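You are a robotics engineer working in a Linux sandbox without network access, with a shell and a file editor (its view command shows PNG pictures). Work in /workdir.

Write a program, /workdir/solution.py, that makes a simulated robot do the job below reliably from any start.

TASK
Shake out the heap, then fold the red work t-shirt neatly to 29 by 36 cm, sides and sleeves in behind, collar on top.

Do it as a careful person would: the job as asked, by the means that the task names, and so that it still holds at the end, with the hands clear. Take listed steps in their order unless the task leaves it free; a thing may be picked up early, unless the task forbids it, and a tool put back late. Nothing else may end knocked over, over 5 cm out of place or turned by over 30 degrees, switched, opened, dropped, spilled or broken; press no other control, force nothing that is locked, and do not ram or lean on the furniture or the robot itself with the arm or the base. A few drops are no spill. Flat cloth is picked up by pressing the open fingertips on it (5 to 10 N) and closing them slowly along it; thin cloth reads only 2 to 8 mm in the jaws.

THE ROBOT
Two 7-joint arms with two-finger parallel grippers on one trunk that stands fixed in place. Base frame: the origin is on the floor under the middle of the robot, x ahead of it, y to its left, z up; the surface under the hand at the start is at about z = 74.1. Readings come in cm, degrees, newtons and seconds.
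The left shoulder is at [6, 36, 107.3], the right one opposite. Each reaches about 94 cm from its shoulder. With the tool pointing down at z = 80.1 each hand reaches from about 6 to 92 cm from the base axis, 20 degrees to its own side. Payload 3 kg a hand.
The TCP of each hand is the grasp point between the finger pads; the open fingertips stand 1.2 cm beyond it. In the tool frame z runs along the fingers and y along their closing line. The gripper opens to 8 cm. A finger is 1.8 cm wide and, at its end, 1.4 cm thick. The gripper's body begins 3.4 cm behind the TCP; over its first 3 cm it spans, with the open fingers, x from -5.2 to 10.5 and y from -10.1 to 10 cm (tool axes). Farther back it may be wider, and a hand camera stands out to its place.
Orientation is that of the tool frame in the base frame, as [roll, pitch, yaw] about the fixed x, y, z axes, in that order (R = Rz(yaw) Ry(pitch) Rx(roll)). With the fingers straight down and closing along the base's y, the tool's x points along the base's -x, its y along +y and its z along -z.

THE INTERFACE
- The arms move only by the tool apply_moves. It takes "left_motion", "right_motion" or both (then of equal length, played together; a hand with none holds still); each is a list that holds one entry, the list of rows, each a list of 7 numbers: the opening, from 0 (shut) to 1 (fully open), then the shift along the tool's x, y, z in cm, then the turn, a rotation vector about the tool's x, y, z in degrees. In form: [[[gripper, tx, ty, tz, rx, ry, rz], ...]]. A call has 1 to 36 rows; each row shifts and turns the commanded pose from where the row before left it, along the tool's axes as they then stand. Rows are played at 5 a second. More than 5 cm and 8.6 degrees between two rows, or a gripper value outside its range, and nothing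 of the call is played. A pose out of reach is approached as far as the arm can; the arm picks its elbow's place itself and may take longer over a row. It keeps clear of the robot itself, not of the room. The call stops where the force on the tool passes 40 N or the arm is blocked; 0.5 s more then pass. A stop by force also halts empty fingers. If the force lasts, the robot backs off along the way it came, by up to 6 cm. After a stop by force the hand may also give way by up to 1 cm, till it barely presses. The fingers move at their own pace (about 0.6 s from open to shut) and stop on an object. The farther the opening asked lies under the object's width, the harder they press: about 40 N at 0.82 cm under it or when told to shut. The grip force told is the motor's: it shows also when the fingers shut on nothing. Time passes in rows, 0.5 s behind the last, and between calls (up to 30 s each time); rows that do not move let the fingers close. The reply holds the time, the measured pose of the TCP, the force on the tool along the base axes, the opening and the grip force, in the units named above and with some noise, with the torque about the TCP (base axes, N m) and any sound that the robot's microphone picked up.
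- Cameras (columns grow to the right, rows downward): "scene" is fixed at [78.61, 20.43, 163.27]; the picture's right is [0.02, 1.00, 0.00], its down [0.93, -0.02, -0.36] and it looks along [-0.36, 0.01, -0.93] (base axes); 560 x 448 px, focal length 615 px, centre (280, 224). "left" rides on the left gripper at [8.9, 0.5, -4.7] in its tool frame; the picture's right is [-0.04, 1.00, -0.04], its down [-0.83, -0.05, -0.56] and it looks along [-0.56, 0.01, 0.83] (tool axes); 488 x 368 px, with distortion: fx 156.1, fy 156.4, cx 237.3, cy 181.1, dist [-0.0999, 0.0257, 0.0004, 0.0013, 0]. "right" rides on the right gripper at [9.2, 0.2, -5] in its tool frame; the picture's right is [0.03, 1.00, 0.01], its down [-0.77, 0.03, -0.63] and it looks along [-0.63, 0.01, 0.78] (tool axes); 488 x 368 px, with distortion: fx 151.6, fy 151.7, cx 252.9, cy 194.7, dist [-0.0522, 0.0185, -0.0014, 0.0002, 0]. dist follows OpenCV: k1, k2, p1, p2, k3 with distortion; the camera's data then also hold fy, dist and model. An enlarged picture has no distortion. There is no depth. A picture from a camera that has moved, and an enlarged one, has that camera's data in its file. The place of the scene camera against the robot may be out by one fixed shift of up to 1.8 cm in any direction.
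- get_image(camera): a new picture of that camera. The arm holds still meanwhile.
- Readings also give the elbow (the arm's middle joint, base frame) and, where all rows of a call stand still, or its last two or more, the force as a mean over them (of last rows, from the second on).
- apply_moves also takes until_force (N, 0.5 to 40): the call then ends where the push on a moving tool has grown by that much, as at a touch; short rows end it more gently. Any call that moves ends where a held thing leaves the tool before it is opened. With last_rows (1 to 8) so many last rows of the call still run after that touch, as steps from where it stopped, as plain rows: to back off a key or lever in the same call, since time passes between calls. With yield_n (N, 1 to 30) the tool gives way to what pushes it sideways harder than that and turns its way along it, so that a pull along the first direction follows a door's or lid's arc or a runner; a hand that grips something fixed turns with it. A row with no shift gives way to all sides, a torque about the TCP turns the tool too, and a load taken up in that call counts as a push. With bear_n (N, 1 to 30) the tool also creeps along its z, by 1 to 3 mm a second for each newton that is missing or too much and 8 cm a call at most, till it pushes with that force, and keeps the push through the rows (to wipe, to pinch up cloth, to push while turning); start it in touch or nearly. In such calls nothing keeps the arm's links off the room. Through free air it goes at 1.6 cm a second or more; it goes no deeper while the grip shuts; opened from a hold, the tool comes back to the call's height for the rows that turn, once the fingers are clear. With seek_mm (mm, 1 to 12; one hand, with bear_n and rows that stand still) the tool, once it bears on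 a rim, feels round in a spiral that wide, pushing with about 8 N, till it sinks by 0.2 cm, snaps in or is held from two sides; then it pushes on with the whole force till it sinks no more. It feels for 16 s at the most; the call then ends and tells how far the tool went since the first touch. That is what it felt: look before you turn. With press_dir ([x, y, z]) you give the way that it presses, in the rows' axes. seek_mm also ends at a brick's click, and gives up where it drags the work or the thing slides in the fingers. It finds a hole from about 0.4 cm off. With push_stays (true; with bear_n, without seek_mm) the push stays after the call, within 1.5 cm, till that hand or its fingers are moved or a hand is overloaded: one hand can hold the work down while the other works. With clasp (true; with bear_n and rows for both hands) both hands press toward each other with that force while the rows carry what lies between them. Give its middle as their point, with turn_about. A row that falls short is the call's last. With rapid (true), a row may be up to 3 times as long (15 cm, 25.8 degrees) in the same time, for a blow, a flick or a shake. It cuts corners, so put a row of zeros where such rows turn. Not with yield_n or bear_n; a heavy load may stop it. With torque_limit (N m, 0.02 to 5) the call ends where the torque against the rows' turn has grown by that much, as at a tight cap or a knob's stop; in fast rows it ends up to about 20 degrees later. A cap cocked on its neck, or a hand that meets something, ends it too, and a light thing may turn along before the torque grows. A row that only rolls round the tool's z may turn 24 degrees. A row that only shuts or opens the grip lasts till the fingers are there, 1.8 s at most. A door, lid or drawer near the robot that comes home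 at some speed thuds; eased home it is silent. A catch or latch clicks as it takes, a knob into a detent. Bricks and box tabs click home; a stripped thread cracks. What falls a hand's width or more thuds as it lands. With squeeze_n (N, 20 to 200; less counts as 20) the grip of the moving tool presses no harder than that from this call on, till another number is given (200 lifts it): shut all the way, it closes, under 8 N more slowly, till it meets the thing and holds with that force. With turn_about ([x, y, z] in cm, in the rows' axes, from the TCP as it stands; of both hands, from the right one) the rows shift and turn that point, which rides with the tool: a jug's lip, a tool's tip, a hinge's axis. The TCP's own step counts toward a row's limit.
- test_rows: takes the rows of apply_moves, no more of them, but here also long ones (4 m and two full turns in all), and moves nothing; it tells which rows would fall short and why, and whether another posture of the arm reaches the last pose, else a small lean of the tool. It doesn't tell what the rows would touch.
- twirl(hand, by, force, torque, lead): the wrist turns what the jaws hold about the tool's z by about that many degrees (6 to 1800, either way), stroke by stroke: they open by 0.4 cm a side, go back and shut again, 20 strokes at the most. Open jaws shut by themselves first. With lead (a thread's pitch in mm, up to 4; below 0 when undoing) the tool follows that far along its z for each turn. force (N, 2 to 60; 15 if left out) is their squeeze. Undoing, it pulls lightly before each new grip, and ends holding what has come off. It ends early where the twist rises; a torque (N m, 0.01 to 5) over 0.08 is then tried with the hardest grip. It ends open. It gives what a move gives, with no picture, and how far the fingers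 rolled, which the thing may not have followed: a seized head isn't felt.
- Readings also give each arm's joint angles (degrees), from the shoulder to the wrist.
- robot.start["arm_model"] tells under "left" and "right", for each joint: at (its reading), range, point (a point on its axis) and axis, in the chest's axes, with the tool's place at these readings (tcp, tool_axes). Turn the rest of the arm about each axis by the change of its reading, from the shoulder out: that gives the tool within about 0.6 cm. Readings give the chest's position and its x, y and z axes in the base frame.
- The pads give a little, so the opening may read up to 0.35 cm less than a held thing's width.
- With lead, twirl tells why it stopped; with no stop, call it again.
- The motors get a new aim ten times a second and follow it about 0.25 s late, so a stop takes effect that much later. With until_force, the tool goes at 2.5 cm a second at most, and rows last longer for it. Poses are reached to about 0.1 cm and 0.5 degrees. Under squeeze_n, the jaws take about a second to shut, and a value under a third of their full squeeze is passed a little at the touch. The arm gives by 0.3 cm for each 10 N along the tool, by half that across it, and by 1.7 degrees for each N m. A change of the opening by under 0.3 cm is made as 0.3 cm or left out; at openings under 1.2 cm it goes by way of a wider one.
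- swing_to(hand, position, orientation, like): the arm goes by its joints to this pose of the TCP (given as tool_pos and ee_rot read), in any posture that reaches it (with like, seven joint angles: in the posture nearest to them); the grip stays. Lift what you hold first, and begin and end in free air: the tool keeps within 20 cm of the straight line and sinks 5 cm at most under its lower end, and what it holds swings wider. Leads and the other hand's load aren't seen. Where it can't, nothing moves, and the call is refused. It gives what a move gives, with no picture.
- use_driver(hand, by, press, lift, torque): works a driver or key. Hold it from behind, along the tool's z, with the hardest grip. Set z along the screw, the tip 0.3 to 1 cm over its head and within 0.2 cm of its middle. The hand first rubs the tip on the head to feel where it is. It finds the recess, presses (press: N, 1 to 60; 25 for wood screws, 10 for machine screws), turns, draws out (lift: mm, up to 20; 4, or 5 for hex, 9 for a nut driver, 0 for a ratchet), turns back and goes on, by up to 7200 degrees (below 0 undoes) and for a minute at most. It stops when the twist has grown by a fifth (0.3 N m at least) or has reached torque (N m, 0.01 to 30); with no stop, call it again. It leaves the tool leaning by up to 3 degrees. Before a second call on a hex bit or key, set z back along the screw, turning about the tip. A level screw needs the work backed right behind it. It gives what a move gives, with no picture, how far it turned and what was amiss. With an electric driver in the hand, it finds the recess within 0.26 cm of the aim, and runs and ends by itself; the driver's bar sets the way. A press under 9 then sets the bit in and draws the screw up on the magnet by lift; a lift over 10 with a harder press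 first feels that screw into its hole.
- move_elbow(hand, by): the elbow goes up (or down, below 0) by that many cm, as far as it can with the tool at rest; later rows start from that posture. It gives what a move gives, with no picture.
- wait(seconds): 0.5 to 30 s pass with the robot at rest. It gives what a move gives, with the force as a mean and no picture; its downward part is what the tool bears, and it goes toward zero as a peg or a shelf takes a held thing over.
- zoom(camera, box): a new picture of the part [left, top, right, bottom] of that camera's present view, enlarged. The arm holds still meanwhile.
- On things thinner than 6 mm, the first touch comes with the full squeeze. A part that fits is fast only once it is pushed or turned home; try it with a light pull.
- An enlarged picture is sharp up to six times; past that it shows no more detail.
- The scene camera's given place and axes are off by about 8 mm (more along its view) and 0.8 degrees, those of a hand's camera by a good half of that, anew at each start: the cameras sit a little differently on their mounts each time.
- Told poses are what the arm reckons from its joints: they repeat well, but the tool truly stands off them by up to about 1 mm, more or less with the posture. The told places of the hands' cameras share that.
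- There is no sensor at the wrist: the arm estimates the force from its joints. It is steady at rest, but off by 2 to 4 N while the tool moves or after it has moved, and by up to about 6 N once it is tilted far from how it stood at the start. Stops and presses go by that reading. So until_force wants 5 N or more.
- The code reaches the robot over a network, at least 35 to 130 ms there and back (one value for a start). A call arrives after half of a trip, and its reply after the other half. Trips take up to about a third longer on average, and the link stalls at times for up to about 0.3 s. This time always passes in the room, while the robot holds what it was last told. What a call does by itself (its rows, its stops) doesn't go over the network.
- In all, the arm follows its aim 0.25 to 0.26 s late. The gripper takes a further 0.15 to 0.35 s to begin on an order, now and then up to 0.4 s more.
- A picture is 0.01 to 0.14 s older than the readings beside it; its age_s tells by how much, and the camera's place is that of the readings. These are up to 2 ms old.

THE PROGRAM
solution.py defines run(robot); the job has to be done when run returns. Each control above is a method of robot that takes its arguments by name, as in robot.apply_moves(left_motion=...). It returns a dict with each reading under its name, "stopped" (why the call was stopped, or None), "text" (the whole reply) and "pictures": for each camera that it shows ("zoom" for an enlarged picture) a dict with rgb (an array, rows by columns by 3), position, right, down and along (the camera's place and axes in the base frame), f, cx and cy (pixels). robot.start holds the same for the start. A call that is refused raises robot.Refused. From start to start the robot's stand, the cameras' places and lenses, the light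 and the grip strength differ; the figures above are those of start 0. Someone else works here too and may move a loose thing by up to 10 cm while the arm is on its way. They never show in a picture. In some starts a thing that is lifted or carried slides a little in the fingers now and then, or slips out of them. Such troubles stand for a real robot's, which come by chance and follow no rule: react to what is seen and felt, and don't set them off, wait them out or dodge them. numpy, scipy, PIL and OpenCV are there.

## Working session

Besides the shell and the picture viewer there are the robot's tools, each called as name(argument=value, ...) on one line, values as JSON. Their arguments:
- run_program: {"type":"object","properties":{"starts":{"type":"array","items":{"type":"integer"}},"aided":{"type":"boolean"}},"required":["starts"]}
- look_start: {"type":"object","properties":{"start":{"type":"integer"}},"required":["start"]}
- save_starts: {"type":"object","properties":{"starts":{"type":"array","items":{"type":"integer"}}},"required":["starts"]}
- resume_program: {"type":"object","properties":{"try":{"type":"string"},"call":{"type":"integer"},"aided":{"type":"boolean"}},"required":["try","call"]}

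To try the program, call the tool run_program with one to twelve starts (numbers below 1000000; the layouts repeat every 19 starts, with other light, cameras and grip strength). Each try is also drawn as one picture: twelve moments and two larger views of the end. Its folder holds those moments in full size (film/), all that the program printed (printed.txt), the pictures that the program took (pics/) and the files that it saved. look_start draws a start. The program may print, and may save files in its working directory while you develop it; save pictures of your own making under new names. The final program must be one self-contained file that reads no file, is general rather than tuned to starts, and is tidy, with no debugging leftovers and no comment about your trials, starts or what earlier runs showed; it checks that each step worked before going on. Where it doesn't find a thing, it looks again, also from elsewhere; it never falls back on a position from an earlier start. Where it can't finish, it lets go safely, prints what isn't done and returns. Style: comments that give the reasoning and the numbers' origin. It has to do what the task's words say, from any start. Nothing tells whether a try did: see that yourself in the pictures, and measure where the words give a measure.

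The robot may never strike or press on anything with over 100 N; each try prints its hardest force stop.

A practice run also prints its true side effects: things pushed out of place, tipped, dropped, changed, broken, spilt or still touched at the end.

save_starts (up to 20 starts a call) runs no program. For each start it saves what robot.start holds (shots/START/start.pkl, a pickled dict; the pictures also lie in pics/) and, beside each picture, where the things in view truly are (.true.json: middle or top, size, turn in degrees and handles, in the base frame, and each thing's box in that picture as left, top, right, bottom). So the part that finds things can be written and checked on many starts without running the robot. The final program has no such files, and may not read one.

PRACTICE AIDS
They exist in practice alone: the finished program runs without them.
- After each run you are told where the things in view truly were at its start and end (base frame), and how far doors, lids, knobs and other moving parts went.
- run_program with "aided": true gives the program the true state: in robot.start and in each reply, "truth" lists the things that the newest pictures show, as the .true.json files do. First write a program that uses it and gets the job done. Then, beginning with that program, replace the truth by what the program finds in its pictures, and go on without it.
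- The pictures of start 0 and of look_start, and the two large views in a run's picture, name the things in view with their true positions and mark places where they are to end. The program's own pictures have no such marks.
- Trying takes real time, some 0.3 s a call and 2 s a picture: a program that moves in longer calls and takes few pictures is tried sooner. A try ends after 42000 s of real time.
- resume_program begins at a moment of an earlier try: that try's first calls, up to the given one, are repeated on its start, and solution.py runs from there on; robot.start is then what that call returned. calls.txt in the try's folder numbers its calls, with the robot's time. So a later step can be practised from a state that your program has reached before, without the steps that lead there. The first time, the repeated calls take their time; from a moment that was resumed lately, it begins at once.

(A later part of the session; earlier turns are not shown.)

View /workdir/view/a.png

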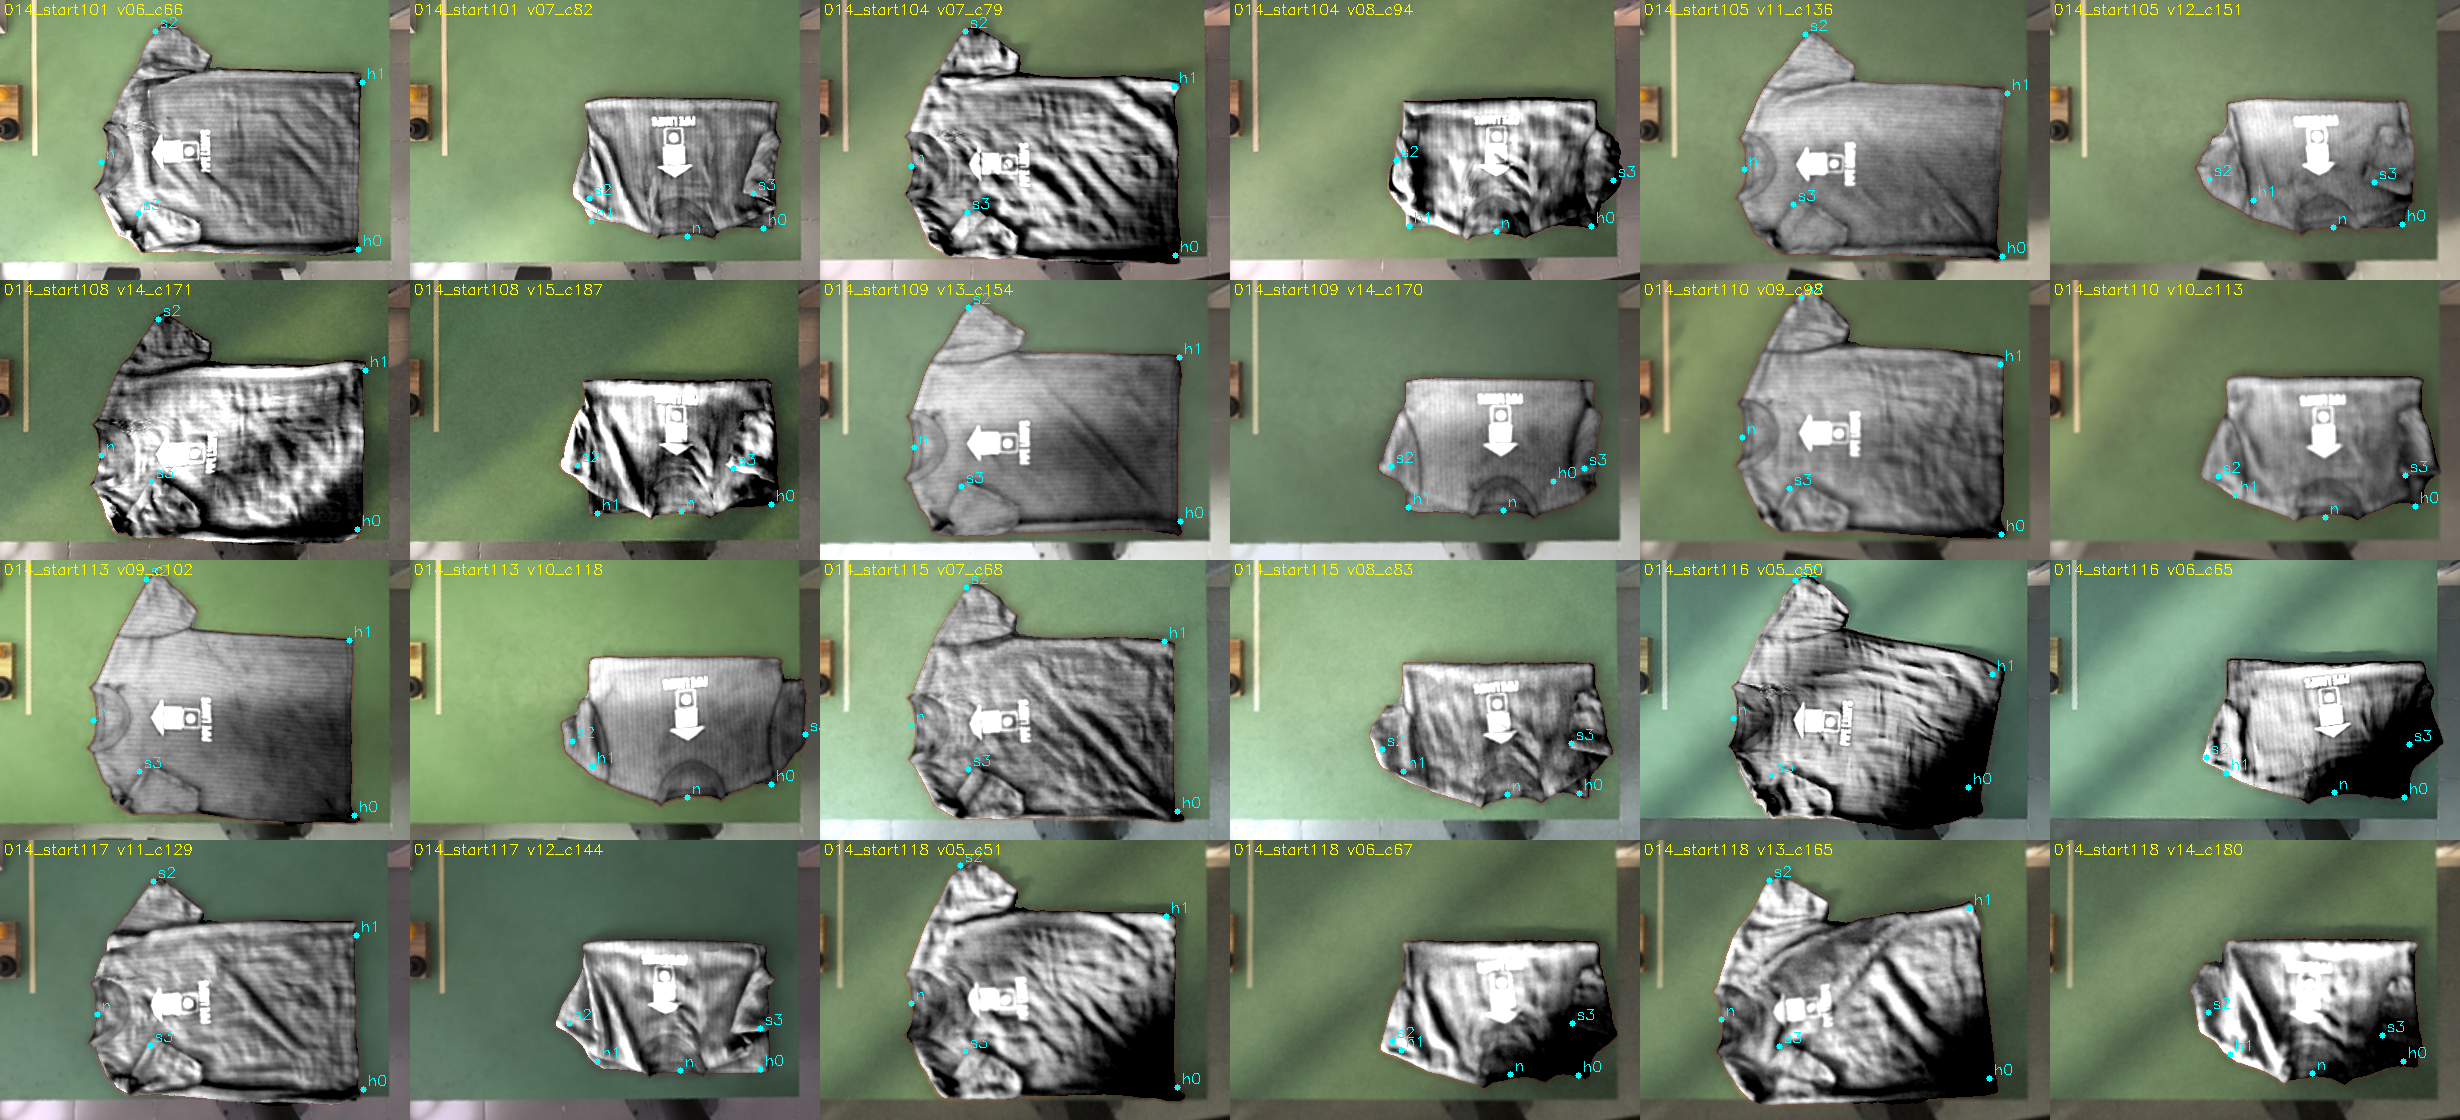

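```bash
cd /workdir && ls && cat build.sh && wc -l src/* && cat src/a_core.py src/b_eyes.py
```

```text
__pycache__
build.sh
exp
pics
runs
shots
solution.py
src
start0
tools
view
#!/bin/sh
cd /workdir && cat src/a_core.py src/b_eyes.py src/c_shirt.py src/d_job.py "$@" src/z_debug.py > solution.py && python -m py_compile solution.py
  277 src/a_core.py
  121 src/b_eyes.py
  147 src/c_shirt.py
  479 src/d_job.py
   80 src/z_debug.py
 1104 total
"""Shakes out a heaped t-shirt and folds it to 29 by 36 cm, sides and sleeves behind, collar on top.

1. Shake out. The left hand lifts the heap by one tip and shakes it; the right hand takes the end that
   hung lowest, and the shirt is shaken between both and laid down.
2. Spread. A pattern of the shirt is fitted to its outline. It is lifted by the hem's corner and the
   shoulder of one side, shaken and laid flat, till it lies smooth with the print on its chest up.
3. Fold. Cloth that is lifted along a line hangs folded there, and can be laid down with either part
   underneath. So the hem's half goes behind, and then each side with its sleeve, while the front stays
   on top: the finished packet needs no turning over.

Lengths are in cm and angles in degrees.
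"""
import cv2
import numpy as np
from scipy import ndimage, optimize
from scipy.spatial.transform import Rotation

HANDS = ("left", "right")
SHOULDER = {"left": np.array([6.0, 36.0, 107.3]), "right": np.array([6.0, -36.0, 107.3])}
NOMINAL_TOP = 74.1      # told height of the table; the true one is felt at the start
TIP = 1.2               # the fingertips stand this far beyond the TCP
JAW = 8.0               # full opening
PX = 4.0                # pixels per cm in the top views


class Mishap(Exception):
    """A step went wrong: the hands let go, and a new look decides how to go on."""


# ---------------------------------------------------------------- geometry

def turn(axis, degrees):
    return Rotation.from_euler(axis, degrees, degrees=True).as_matrix()


def unit(v):
    return np.asarray(v, float) / max(np.linalg.norm(v), 1e-9)


def heading(v):
    return float(np.degrees(np.arctan2(v[1], v[0])))


def along(degrees):
    return np.array([np.cos(np.radians(degrees)), np.sin(np.radians(degrees))])


def wrap(degrees, period=360.0):
    return (degrees + period / 2) % period - period / 2


def tool(yaw=0.0, lean=0.0, toward=None):
    """Tool axes: fingers down, closing across the heading `yaw`, the camera behind them,
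    and then the fingertips swung out by `lean` toward a heading (`yaw` if none is given)."""
    toward = yaw if toward is None else toward
    return turn("z", toward) @ turn("y", -lean) @ turn("z", yaw - toward) @ np.diag([-1.0, 1.0, -1.0])


class Frame:
    """Axes of the table: origin at the front right corner of its top, x into its depth,
    y along its front edge to the left, z up. All planning is done in these axes."""

    def __init__(self, origin, yaw):
        self.origin, self.axes = np.array(origin, float), turn("z", yaw)

    def to_base(self, p):
        return np.asarray(p, float) @ self.axes.T + self.origin

    def from_base(self, p):
        return (np.asarray(p, float) - self.origin) @ self.axes


# ---------------------------------------------------------------- pictures

def project(camera, points):
    """Pixels of base-frame points; points that the lens can't show land outside the picture."""
    d = np.asarray(points, float) - camera["position"]
    depth = np.maximum(d @ camera["along"], 1e-3)
    x, y = d @ camera["right"] / depth, d @ camera["down"] / depth
    r2 = np.minimum(x * x + y * y, 9.0)
    k1, k2, p1, p2, k3 = (0,) * 5 if camera.get("dist") is None else camera["dist"]
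    radial = 1 + k1 * r2 + k2 * r2 ** 2 + k3 * r2 ** 3
    x, y = (x * radial + 2 * p1 * x * y + p2 * (r2 + 2 * x * x),
            y * radial + p1 * (r2 + 2 * y * y) + 2 * p2 * x * y)
    pixels = np.stack([camera["cx"] + camera["f"] * x - 0.5,
                       camera["cy"] + camera.get("fy", camera["f"]) * y - 0.5], -1)
    pixels[r2 >= 9.0] = -100
    return pixels


def sample(picture, points):
    """The picture's colours at a grid of base-frame points, and which of them it shows."""
    pixels = project(picture, points).astype(np.float32)
    rows, columns = picture["rgb"].shape[:2]
    seen = (pixels >= 0).all(-1) & (pixels[..., 0] <= columns - 1) & (pixels[..., 1] <= rows - 1)
    rgb = cv2.remap(np.ascontiguousarray(picture["rgb"]), pixels[..., 0], pixels[..., 1], cv2.INTER_LINEAR,
                    borderMode=cv2.BORDER_REPLICATE)
    return rgb, seen


def chroma(rgb):
    """Redness and greenness as log ratios: shade drops out, and a colour cast is a mere offset."""
    log = np.log(cv2.GaussianBlur(rgb.astype(np.float32), (0, 0), 0.8) + 4.0)
    return np.stack([log[..., 0] - log[..., 1], log[..., 1] - (log[..., 0] + log[..., 2]) / 2], -1)


def disc(radius_cm):
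    size = 2 * int(round(radius_cm * PX)) + 1
    return cv2.getStructuringElement(cv2.MORPH_ELLIPSE, (size, size))


def morph(mask, operation, radius_cm):
    return cv2.morphologyEx(mask.astype(np.uint8), operation, disc(radius_cm)) > 0


def signed_distance(mask):
    """Distance to the mask's outline in cm: above 0 inside, below 0 outside."""
    return np.where(mask, ndimage.distance_transform_edt(mask) - 0.5, 0.5 - ndimage.distance_transform_edt(~mask)) / PX


def largest(mask, weight=None):
    """The connected part of a mask with the most pixels (or the most weight)."""
    labels, count = ndimage.label(mask)
    if count == 0:
        return mask
    sums = ndimage.sum(mask if weight is None else weight, labels, np.arange(1, count + 1))
    return labels == 1 + np.argmax(sums)


class Grid:
    """A raster over a plane, PX cells to the cm: rows along the first axis, columns along the second."""

    def __init__(self, low, high):
        self.low = np.array(low, float)
        self.x, self.y = np.meshgrid(*(np.arange(a, b, 1 / PX) for a, b in zip(low, high)), indexing="ij")
        self.shape = self.x.shape

    def level(self, z):
        return np.stack([self.x, self.y, np.full(self.shape, float(z))], -1)

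    def points(self, mask):
        return np.argwhere(mask) / PX + self.low

    def at(self, image, points):
        cells = (np.asarray(points, float).reshape(-1, 2) - self.low) * PX
        return ndimage.map_coordinates(image, cells.T, output=float, order=1, mode="nearest")

    def outline(self, mask):
        contours, _ = cv2.findContours(mask.astype(np.uint8), cv2.RETR_EXTERNAL, cv2.CHAIN_APPROX_NONE)
        return max(contours, key=len)[:, 0, ::-1] / PX + self.low

    def fill(self, polygon):
        cells = np.round((np.asarray(polygon) - self.low)[:, ::-1] * PX).astype(np.int32)
        return cv2.fillPoly(np.zeros(self.shape, np.uint8), [cells], 1) > 0


# ---------------------------------------------------------------- arms

class Arms:
    """Moves the hands through poses given in the table's axes."""

    def __init__(self, robot):
        self.robot, self.state = robot, robot.start
        self.frame = Frame([0, 0, NOMINAL_TOP], 0.0)
        self.opening = {hand: JAW for hand in HANDS}
        self.aims = {}      # commanded poses in the base frame, where known: rows count from these

    def call(self, name, **arguments):
        try:
            reply = getattr(self.robot, name)(**arguments)
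        except self.robot.Refused as refusal:
            raise Mishap(f"{name} was refused ({refusal})") from refusal
        self.state = {**self.state, **reply}        # a one-handed call tells of that hand alone
        return reply

    def position(self, hand):
        return self.frame.from_base(self.state[hand + "_tool_pos"])

    def axes(self, hand):
        return self.frame.axes.T @ turn("xyz", self.state[hand + "_ee_rot"])

    def aim(self, hand):
        """The pose that the hand is told to hold. After a stop, that is the measured one."""
        if hand not in self.aims:
            return self.position(hand), self.axes(hand)
        return self.frame.from_base(self.aims[hand][0]), self.frame.axes.T @ self.aims[hand][1]

    def gap(self, hand):
        return self.state[hand + "_finger_gap"]

    def shoulder(self, hand):
        return self.frame.from_base(SHOULDER[hand])

    def outward(self, hand, point):
        """Heading from the hand's shoulder to a point."""
        return heading(np.asarray(point)[:2] - self.shoulder(hand)[:2])

    def spare_reach(self, hand, point, axes):
        """How many cm the arm has left at a pose. From arm_model: the wrist lies 20.7 cm behind the
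        TCP and 8.8 cm to the side, and 71.9 cm from the shoulder when the arm is quite straight."""
        d = np.asarray(point) - 20.7 * axes[:, 2] - self.shoulder(hand)
        axial = d @ axes[:, 2]
        return 70.0 - np.hypot(axial, np.linalg.norm(d - axial * axes[:, 2]) - 8.8)

    def track(self, waypoints, step):
        """One pose a row for each hand named. A waypoint maps a hand to a dict with any of
        at, axes and opening; it may also set its own step (cm a row) and least number of rows."""
        now = {hand: dict(zip(("at", "axes"), self.aim(hand)), opening=self.opening[hand])
               for hand in HANDS if any(hand in waypoint for waypoint in waypoints)}
        poses = {hand: [] for hand in now}
        for waypoint in waypoints:
            goal = {hand: {**now[hand], **waypoint.get(hand, {})} for hand in now}
            shift = {hand: np.asarray(goal[hand]["at"], float) - now[hand]["at"] for hand in now}
            spin = {hand: Rotation.from_matrix(now[hand]["axes"].T @ goal[hand]["axes"]).as_rotvec() for hand in now}
            # The interface allows 8.6 degrees for each 5 cm of a row: a radian weighs as 34 cm.
            length = max(max(np.linalg.norm(shift[hand]), 34 * np.linalg.norm(spin[hand])) for hand in now)
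            count = max(waypoint.get("rows", 1), int(np.ceil(length / waypoint.get("step", step))))
            for hand in now:
                poses[hand] += [(now[hand]["at"] + shift[hand] * k / count,
                                 now[hand]["axes"] @ Rotation.from_rotvec(spin[hand] * k / count).as_matrix(),
                                 goal[hand]["opening"]) for k in range(1, count + 1)]
            now = goal
        return poses

    def rows(self, hand, poses):
        (at, axes), rows = self.aim(hand), []
        for next_at, next_axes, opening in poses:
            spin = Rotation.from_matrix(axes.T @ next_axes).as_rotvec(degrees=True)
            rows.append(np.round([opening / JAW, *(axes.T @ (next_at - at)), *spin], 4).tolist())
            at, axes = next_at, next_axes
        return rows

    def play(self, *waypoints, step=4.8, **options):
        """Plays the waypoints, 36 rows a call. Returns why they ended early, or None."""
        poses = self.track(waypoints, step)
        for first in range(0, len(next(iter(poses.values()))), 36):
            part = {hand: poses[hand][first:first + 36] for hand in poses}
            rows = {hand: self.rows(hand, part[hand]) for hand in part}
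            table = np.concatenate(list(rows.values()))
            rapid = (np.linalg.norm(table[:, 1:4], axis=1).max() > 4.99
                     or np.linalg.norm(table[:, 4:], axis=1).max() > 8.55)
            reply = self.call("apply_moves", **{hand + "_motion": [rows[hand]] for hand in rows},
                              **options, **({"rapid": True} if rapid else {}))
            # A row out of reach ends a two-handed call without a stop.
            short = any(np.linalg.norm(part[hand][-1][0] - self.position(hand)) > (3 if rapid else 1.5) for hand in part)
            for hand in part:
                at, axes, self.opening[hand] = part[hand][-1]
                self.aims[hand] = self.frame.to_base(at), self.frame.axes @ axes
                if short or reply["stopped"]:
                    del self.aims[hand]
            if short or reply["stopped"]:
                return reply["stopped"] or "a hand fell short of its aim"
        return None

    def move(self, *waypoints, **options):
        """Plays waypoints that have to be reached."""
        why = self.play(*waypoints, **options)
        if why:
            raise Mishap(why)

    def swing(self, hand, at, axes):
        """Takes an empty hand to a pose by its joints, into the plain elbow-up posture.
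        That also undoes whatever the elbow has drifted to during earlier rows."""
        at, axes = self.frame.to_base(at), self.frame.axes @ axes
        outward = heading(at - SHOULDER[hand])
        sign = -1 if hand == "left" else 1          # the arms are mirror images
        roll = wrap(-sign * (heading(axes[:, 1]) - 90 - outward) + 45) - 45     # its range is -209 to 119
        # The search for a way is a random one, so a refusal is worth another try.
        for _ in range(4):
            try:
                self.call("swing_to", hand=hand, position=at.tolist(), like=[sign * outward, 0, 0, 110, 0, 60, roll],
                          orientation=Rotation.from_matrix(axes).as_euler("xyz", degrees=True).tolist())
            except Mishap:
                continue
            self.aims[hand] = at, axes
            return
        raise Mishap(f"the {hand} arm finds no way")


# ---------------------------------------------------------------- seeing

RED = 0.28          # redness over grey: halfway between the shirt's, about 0.7, and the green mat's, about -0.2
LEAST_AREA = 150    # cm2 of red that count as the shirt; a tight heap covers three times as much


class View:
    """The table from above: its colours, the shirt's outline and the pale print on it."""

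    def __init__(self, grid, rgb, cloth, pale):
        self.grid, self.rgb, self.cloth, self.pale = grid, rgb, cloth, pale
        self.points = grid.points(cloth)
        self.area = len(self.points) / PX ** 2
        self.depth = signed_distance(cloth)
        self.face_up = pale.sum() / PX ** 2 > 40       # half the print on the chest


class Eyes:
    """The hands' cameras. The fixed camera shows only a part of the table and is often behind an arm."""

    def __init__(self, arms):
        self.arms, self.mount, self.grey = arms, {}, {}
        for hand in HANDS:
            picture = arms.state["pictures"][hand]
            axes = turn("xyz", arms.state[hand + "_ee_rot"])
            self.mount[hand] = {**picture, **{key: np.asarray(picture[key]) @ axes for key in ("right", "down", "along")},
                                "position": (np.asarray(picture["position"]) - arms.state[hand + "_tool_pos"]) @ axes}
            # The white gripper fills the picture's lowest rows: it tells this camera's colour cast.
            self.grey[hand] = np.median(chroma(picture["rgb"])[-15:, 100:-100], axis=(0, 1))
        self.deep = self.clutter = self.grid = None

    def camera(self, hand):
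        """The hand's camera as it stands now, in the base frame."""
        axes, mount = turn("xyz", self.arms.state[hand + "_ee_rot"]), self.mount[hand]
        return {**mount, **{key: axes @ mount[key] for key in ("right", "down", "along")},
                "position": axes @ mount["position"] + self.arms.state[hand + "_tool_pos"]}

    def colours(self, hand, points):
        """Takes an enlarged picture of a grid of points: their colours, chroma over grey, and which are seen."""
        points = self.arms.frame.to_base(points)
        size = np.array(self.mount[hand]["rgb"].shape[1::-1])
        pixels = project({**self.camera(hand), "dist": None}, points[::8, ::8]).reshape(-1, 2)
        pixels = pixels[((pixels >= 0) & (pixels < size)).all(1)]
        box = [*np.maximum(pixels.min(0) - 6, 0), *np.minimum(pixels.max(0) + 6, size)] if len(pixels) > 20 else [0, 0, *size]
        picture = self.arms.call("zoom", camera=hand, box=[int(b) for b in box])["pictures"]["zoom"]
        rgb, seen = sample(picture, points)
        return rgb, chroma(rgb) - self.grey[hand], seen

    def survey(self):
        """Finds the table's edges and the corner where other things stand, and sets the table's axes.
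        Returns False if no heap on a mat is in view."""
        grid = Grid((5, -55), (135, 125))
        _, tint, seen = self.colours("left", grid.level(0))
        heap = largest(morph(seen & (tint[..., 0] > RED), cv2.MORPH_OPEN, 2.0))
        if heap.sum() < LEAST_AREA * PX ** 2:
            return False
        near = morph(heap, cv2.MORPH_DILATE, 5.0)
        mat = np.median(tint[morph(near, cv2.MORPH_DILATE, 8.0) & ~near], axis=0)
        likeness = np.where(near, 1, np.clip(tint @ mat / (mat @ mat), 0, 1) * seen)
        middle = grid.points(heap).mean(0)

        # Turned the right way, the mat's edges are the sharpest steps in the means of rows and columns.
        local = Grid((-62, -62), (62, 62))
        ticks, band, best = local.x[:, 0], np.abs(local.x[:, 0]) < 22, None
        for yaw in np.arange(-25, 25.1, 0.5):
            axes = turn("z", yaw)[:2, :2]
            steps = []
            for x, y in ((local.x[:, band][:, ::4], local.y[:, band][:, ::4]), (local.x[band][::4].T, local.y[band][::4].T)):
                profile = grid.at(likeness, np.stack([x, y], -1) @ axes.T + middle).reshape(x.shape).mean(1)
                steps.append(ndimage.gaussian_filter1d(profile, 2.0, order=1))
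            edges = [steps[0] * (ticks < 0), steps[1] * (ticks < 0), -steps[0] * (ticks > 0)]
            score = sum(edge.max() for edge in edges)
            if best is None or score > best[0]:
                best = score, yaw, axes, [ticks[edge.argmax()] for edge in edges]
        _, yaw, axes, (front, right, back) = best
        corner = middle + axes @ [front, right]
        self.deep = back - front
        if self.deep < 66:      # no room for the shirt, and so more likely a shadow's edge than the table's
            return False

        # Whatever else is on the table stands at the back left; keep the front right corner of that area.
        other = (grid.points(morph(seen & (likeness < 0.1), cv2.MORPH_OPEN, 1.0)) - corner) @ axes
        other = other[(other[:, 0] > 5) & (other[:, 0] < self.deep - 5) & (other[:, 1] > 25 - right)]
        self.clutter = other.min(0) if len(other) else np.array([self.deep, 120.0])
        self.arms.frame = Frame([*corner, NOMINAL_TOP], yaw)
        self.grid = Grid((-12, -12), (self.deep + 2, 130))
        return True

    def top_view(self, hand="left", grid=None):
        """What lies on the table, as that hand sees it from where it is."""
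        grid = grid or self.grid
        rgb, tint, seen = self.colours(hand, grid.level(0.5))
        free = seen & (grid.x < self.deep) & ~((grid.x > self.clutter[0] - 2) & (grid.y > self.clutter[1] - 2))
        red = morph(free & (tint[..., 0] > RED), cv2.MORPH_OPEN, 0.3)
        top = free & (grid.x > 1) & (grid.y > 1) & (grid.x < self.deep - 2)
        bare = top & ~morph(red, cv2.MORPH_DILATE, 2.0)
        mat = np.median(tint[bare], axis=0) if bare.any() else np.array([-0.25, 0.2])
        green = tint @ mat / (mat @ mat) > 0.5
        # The print is neither red nor green, and counts as cloth where red lies round it.
        cloth = red | (top & ~green & ndimage.binary_fill_holes(morph(red, cv2.MORPH_CLOSE, 4.0)))
        cloth = largest(morph(cloth, cv2.MORPH_OPEN, 0.5), red)
        cloth |= ndimage.binary_fill_holes(cloth) & ~morph(green, cv2.MORPH_OPEN, 0.8)
        pale = morph(cloth, cv2.MORPH_ERODE, 0.8)
        if pale.any():      # sun makes the cloth brighter too, but only the print is also less red
            pale &= (tint[..., 0] < 0.6 * np.median(tint[pale][:, 0])) & (rgb[..., 1] > 1.3 * np.median(rgb[pale][:, 1]))
        return View(grid, rgb, cloth, pale)

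    def hanging_length(self):
        """How far cloth hangs down from the left hand, as the right camera sees it on an upright plane there."""
        top = self.arms.position("left")
        sight = unit((top - self.arms.frame.from_base(self.camera("right")["position"]))[:2])
        across = np.array([-sight[1], sight[0], 0.0])
        grid = Grid((-25, -15), (25, top[2] + 5))
        _, tint, seen = self.colours("right", [*top[:2], 0] + grid.x[..., None] * across + grid.y[..., None] * [0, 0, 1])
        red = morph(seen & (tint[..., 0] > RED + 0.1), cv2.MORPH_OPEN, 0.5)     # stricter: there is wood behind it
        points = grid.points(largest(morph(red, cv2.MORPH_CLOSE, 1.0)))
        if len(points) == 0:
            raise Mishap("nothing is seen hanging from the left hand")
        return top[2] - points[:, 1].min()
```

```bash
cd /workdir && cat src/c_shirt.py
```

```text
# ---------------------------------------------------------------- the shirt's shape

# Half the outline of the t-shirt lying flat, in cm across from its middle and up from the hem.
HEM, ARMPIT, CUFF, SLEEVE, NECK = (22.5, 0.0), (23.0, 39.8), (28.3, 40.3), (35.8, 54.0), (7.7, 69.3)
HALF = np.array([HEM, ARMPIT, CUFF, SLEEVE, NECK, (3.5, 67.4)])
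PATTERN = np.concatenate([HALF, HALF[::-1] * [-1, 1]])
PATTERN_AREA = cv2.contourArea(PATTERN.astype(np.float32))
DIAGONAL = 80.0     # the longest line in it: from a sleeve's tip to the opposite corner of the hem


def resample(polygon, spacing):
    """Evenly spaced points round a closed polygon."""
    closed = np.concatenate([polygon, polygon[:1]])
    run = np.concatenate([[0], np.cumsum(np.linalg.norm(np.diff(closed, axis=0), axis=1))])
    stations = np.arange(0, run[-1], spacing)
    return np.stack([np.interp(stations, run, closed[:, k]) for k in (0, 1)], -1)


PATTERN_GRID = Grid((-70, -35), (70, 105))
PATTERN_DEPTH = signed_distance(PATTERN_GRID.fill(PATTERN))
PATTERN_RIM = np.concatenate([PATTERN, resample(PATTERN, 3.0)])


class Layout:
    """The shirt lying flat but for one straight crease that runs roughly along the table's front edge.
    Parameters: the hem's middle (2), the heading from hem to collar, the size,
    the crease's distance from the origin and the heading of its normal, which points to the cloth."""

    def __init__(self, parameters):
        self.parameters = np.asarray(parameters, float)
        x, y, self.heading, self.size, self.offset, normal = parameters
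        self.origin, self.normal = np.array([x, y]), along(normal)
        self.axes = np.stack([along(self.heading - 90), along(self.heading)])
        self.misfit = np.inf

    def spread(self, points):
        """Where points of the pattern would lie without the crease."""
        return self.origin + self.size * np.asarray(points, float) @ self.axes

    def to_pattern(self, points):
        return (np.asarray(points, float) - self.origin) @ self.axes.T / self.size

    def beyond(self, points):
        """Distance of table points from the crease, on the cloth's side."""
        return np.asarray(points) @ self.normal - self.offset

    def mirror(self, points):
        return points - 2 * self.beyond(points)[..., None] * self.normal

    def place(self, points):
        """Where points of the pattern lie."""
        flat = self.spread(points)
        return np.where(self.beyond(flat)[..., None] < 0, self.mirror(flat), flat)

    def errors(self, view, outline):
        """How far the seen outline is from the modelled one, and how far the model sticks out of the cloth."""
        inside = np.maximum(*(PATTERN_GRID.at(PATTERN_DEPTH, self.to_pattern(points))
                              for points in (outline, self.mirror(outline))))
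        return np.concatenate([np.minimum(inside, self.beyond(outline)),
                               np.minimum(view.grid.at(view.depth, self.place(PATTERN_RIM)), 0)])


def straight_side(outline, facing):
    """The line along the longest straight stretch of one side of an outline: its distance from the origin
    and the heading of its normal, which points into the cloth and lies within 30 degrees of `facing`."""
    def support(normal):
        distance = outline @ along(normal)
        return distance < np.percentile(distance, 8) + 1.5
    normal = max(facing + np.arange(-30.0, 31.0), key=lambda normal: support(normal).sum())
    line = cv2.fitLine(outline[support(normal)].astype(np.float32), cv2.DIST_L1, 0, 0.01, 0.01).ravel()
    normal += wrap(heading(line[:2]) - 90 - normal, 180)
    return float(line[2:] @ along(normal)), normal


def fit_layouts(view):
    """The layouts that explain the outline, best first: a coarse search over all headings and
    crease positions, and then least squares from the best few."""
    outline = resample(view.grid.outline(view.cloth), 2.0)
    offset, normal = straight_side(outline, 0)
    out, side = along(normal), along(normal + 90)
    middle = (np.max(outline @ side) + np.min(outline @ side)) / 2
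    reach = np.max(outline @ out)
    guesses = []
    for angle in range(0, 360, 6):
        corners = Layout([0, 0, angle, 1, 0, 0]).spread(PATTERN)
        # The part that lies farthest from the crease is taken as the unfolded one.
        start = ((reach - np.max(corners @ out)) * out
                 + (middle - (np.max(corners @ side) + np.min(corners @ side)) / 2) * side)
        options = [Layout([*(start + a * out + b * side), angle, 1, offset, normal])
                   for a in (-2, 0, 2, 5) for b in (-4, -2, 0, 2, 4)]
        costs = [np.minimum(np.abs(option.errors(view, outline)), 4).mean() for option in options]
        guesses.append((min(costs), options[int(np.argmin(costs))].parameters))

    def residuals(parameters):
        # Sizes differ by some percent only. Many small terms keep the robust loss from discounting that.
        return np.append(Layout(parameters).errors(view, outline), np.full(100, 7 * (parameters[3] - 1)))

    layouts = []
    for _, guess in sorted(guesses, key=lambda guess: guess[0])[:8]:
        layout = Layout(optimize.least_squares(residuals, guess, loss="cauchy", f_scale=0.7,
                                               x_scale=[1, 1, 2, 0.03, 1, 1], max_nfev=40).x)
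        layout.misfit = np.minimum(np.abs(layout.errors(view, outline)), 4).mean()
        layouts.append(layout)
    # Wrinkles and a curled corner move the outline by about 1 cm in the mean; a tangle misses by twice that.
    layouts.sort(key=lambda layout: layout.misfit)
    return [layout for layout in layouts if layout.misfit < min(1.25, layouts[0].misfit + 0.15)]


class Flat:
    """The shirt spread out with its collar to the left, measured from its hem and its two sides."""

    def __init__(self, view):
        outline = resample(view.grid.outline(view.cloth), 1.0)
        self.hem, self.heading = straight_side(outline, 90)
        up = outline @ along(self.heading) - self.hem
        body = outline[(up > 4) & (up < ARMPIT[1] - 6)]
        self.length, self.width = up.max(), np.ptp(body @ along(self.heading - 90))
        self.skew = max(abs(wrap(straight_side(body, facing)[1] + 90 - self.heading, 180)) for facing in (0, 180))
        self.openness = view.area / PATTERN_AREA
        log("  FLAT", np.array([self.hem, self.heading, self.length, self.width, self.skew]), round(self.openness, 3))

    def is_smooth(self, lays):
        """Whether it lies well enough to be folded; the more lays that took, the more is let pass.
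        The sleeve on the side that was held lies on the body, so 0.93 is as open as it gets."""
        return (self.openness > 0.91 - 0.015 * lays and self.skew < 5 + 0.6 * lays
                and abs(self.width - 2 * HEM[0]) < 5 and abs(self.length - NECK[1]) < 4 + 0.3 * lays)


class Packet:
    """The shirt folded in half with that crease at the back, measured from the crease and the print's middle."""

    def __init__(self, view):
        outline = resample(view.grid.outline(view.cloth), 0.5)
        offset, self.heading = straight_side(outline, 180)
        self.axes = np.stack([along(self.heading - 90), along(self.heading)])      # to the left, to the collar
        middle = np.median((view.grid.points(view.pale) if view.face_up else view.points) @ self.axes[0])
        self.origin = np.array([middle, offset]) @ self.axes
        x, y = ((outline - self.origin) @ self.axes.T).T
        self.length = y.max()
        breadth = min(np.ptp(outline @ along(self.heading - angle)) for angle in range(84, 97))
        self.width = breadth - 0.8      # seen from above its left side, the 2 cm high folds show that much wider
        self.fill = view.area / (breadth * self.length)
        flanks = x[np.abs(y / self.length - 0.45) < 0.3]        # between the crease's corners and the shoulders
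        self.sides = {1: np.percentile(flanks, 75), -1: -np.percentile(flanks, 25)}
        log("  PACKET", self.origin, np.array([self.heading, self.length, self.width, *self.sides.values()]), "fill", round(self.fill, 2))
```

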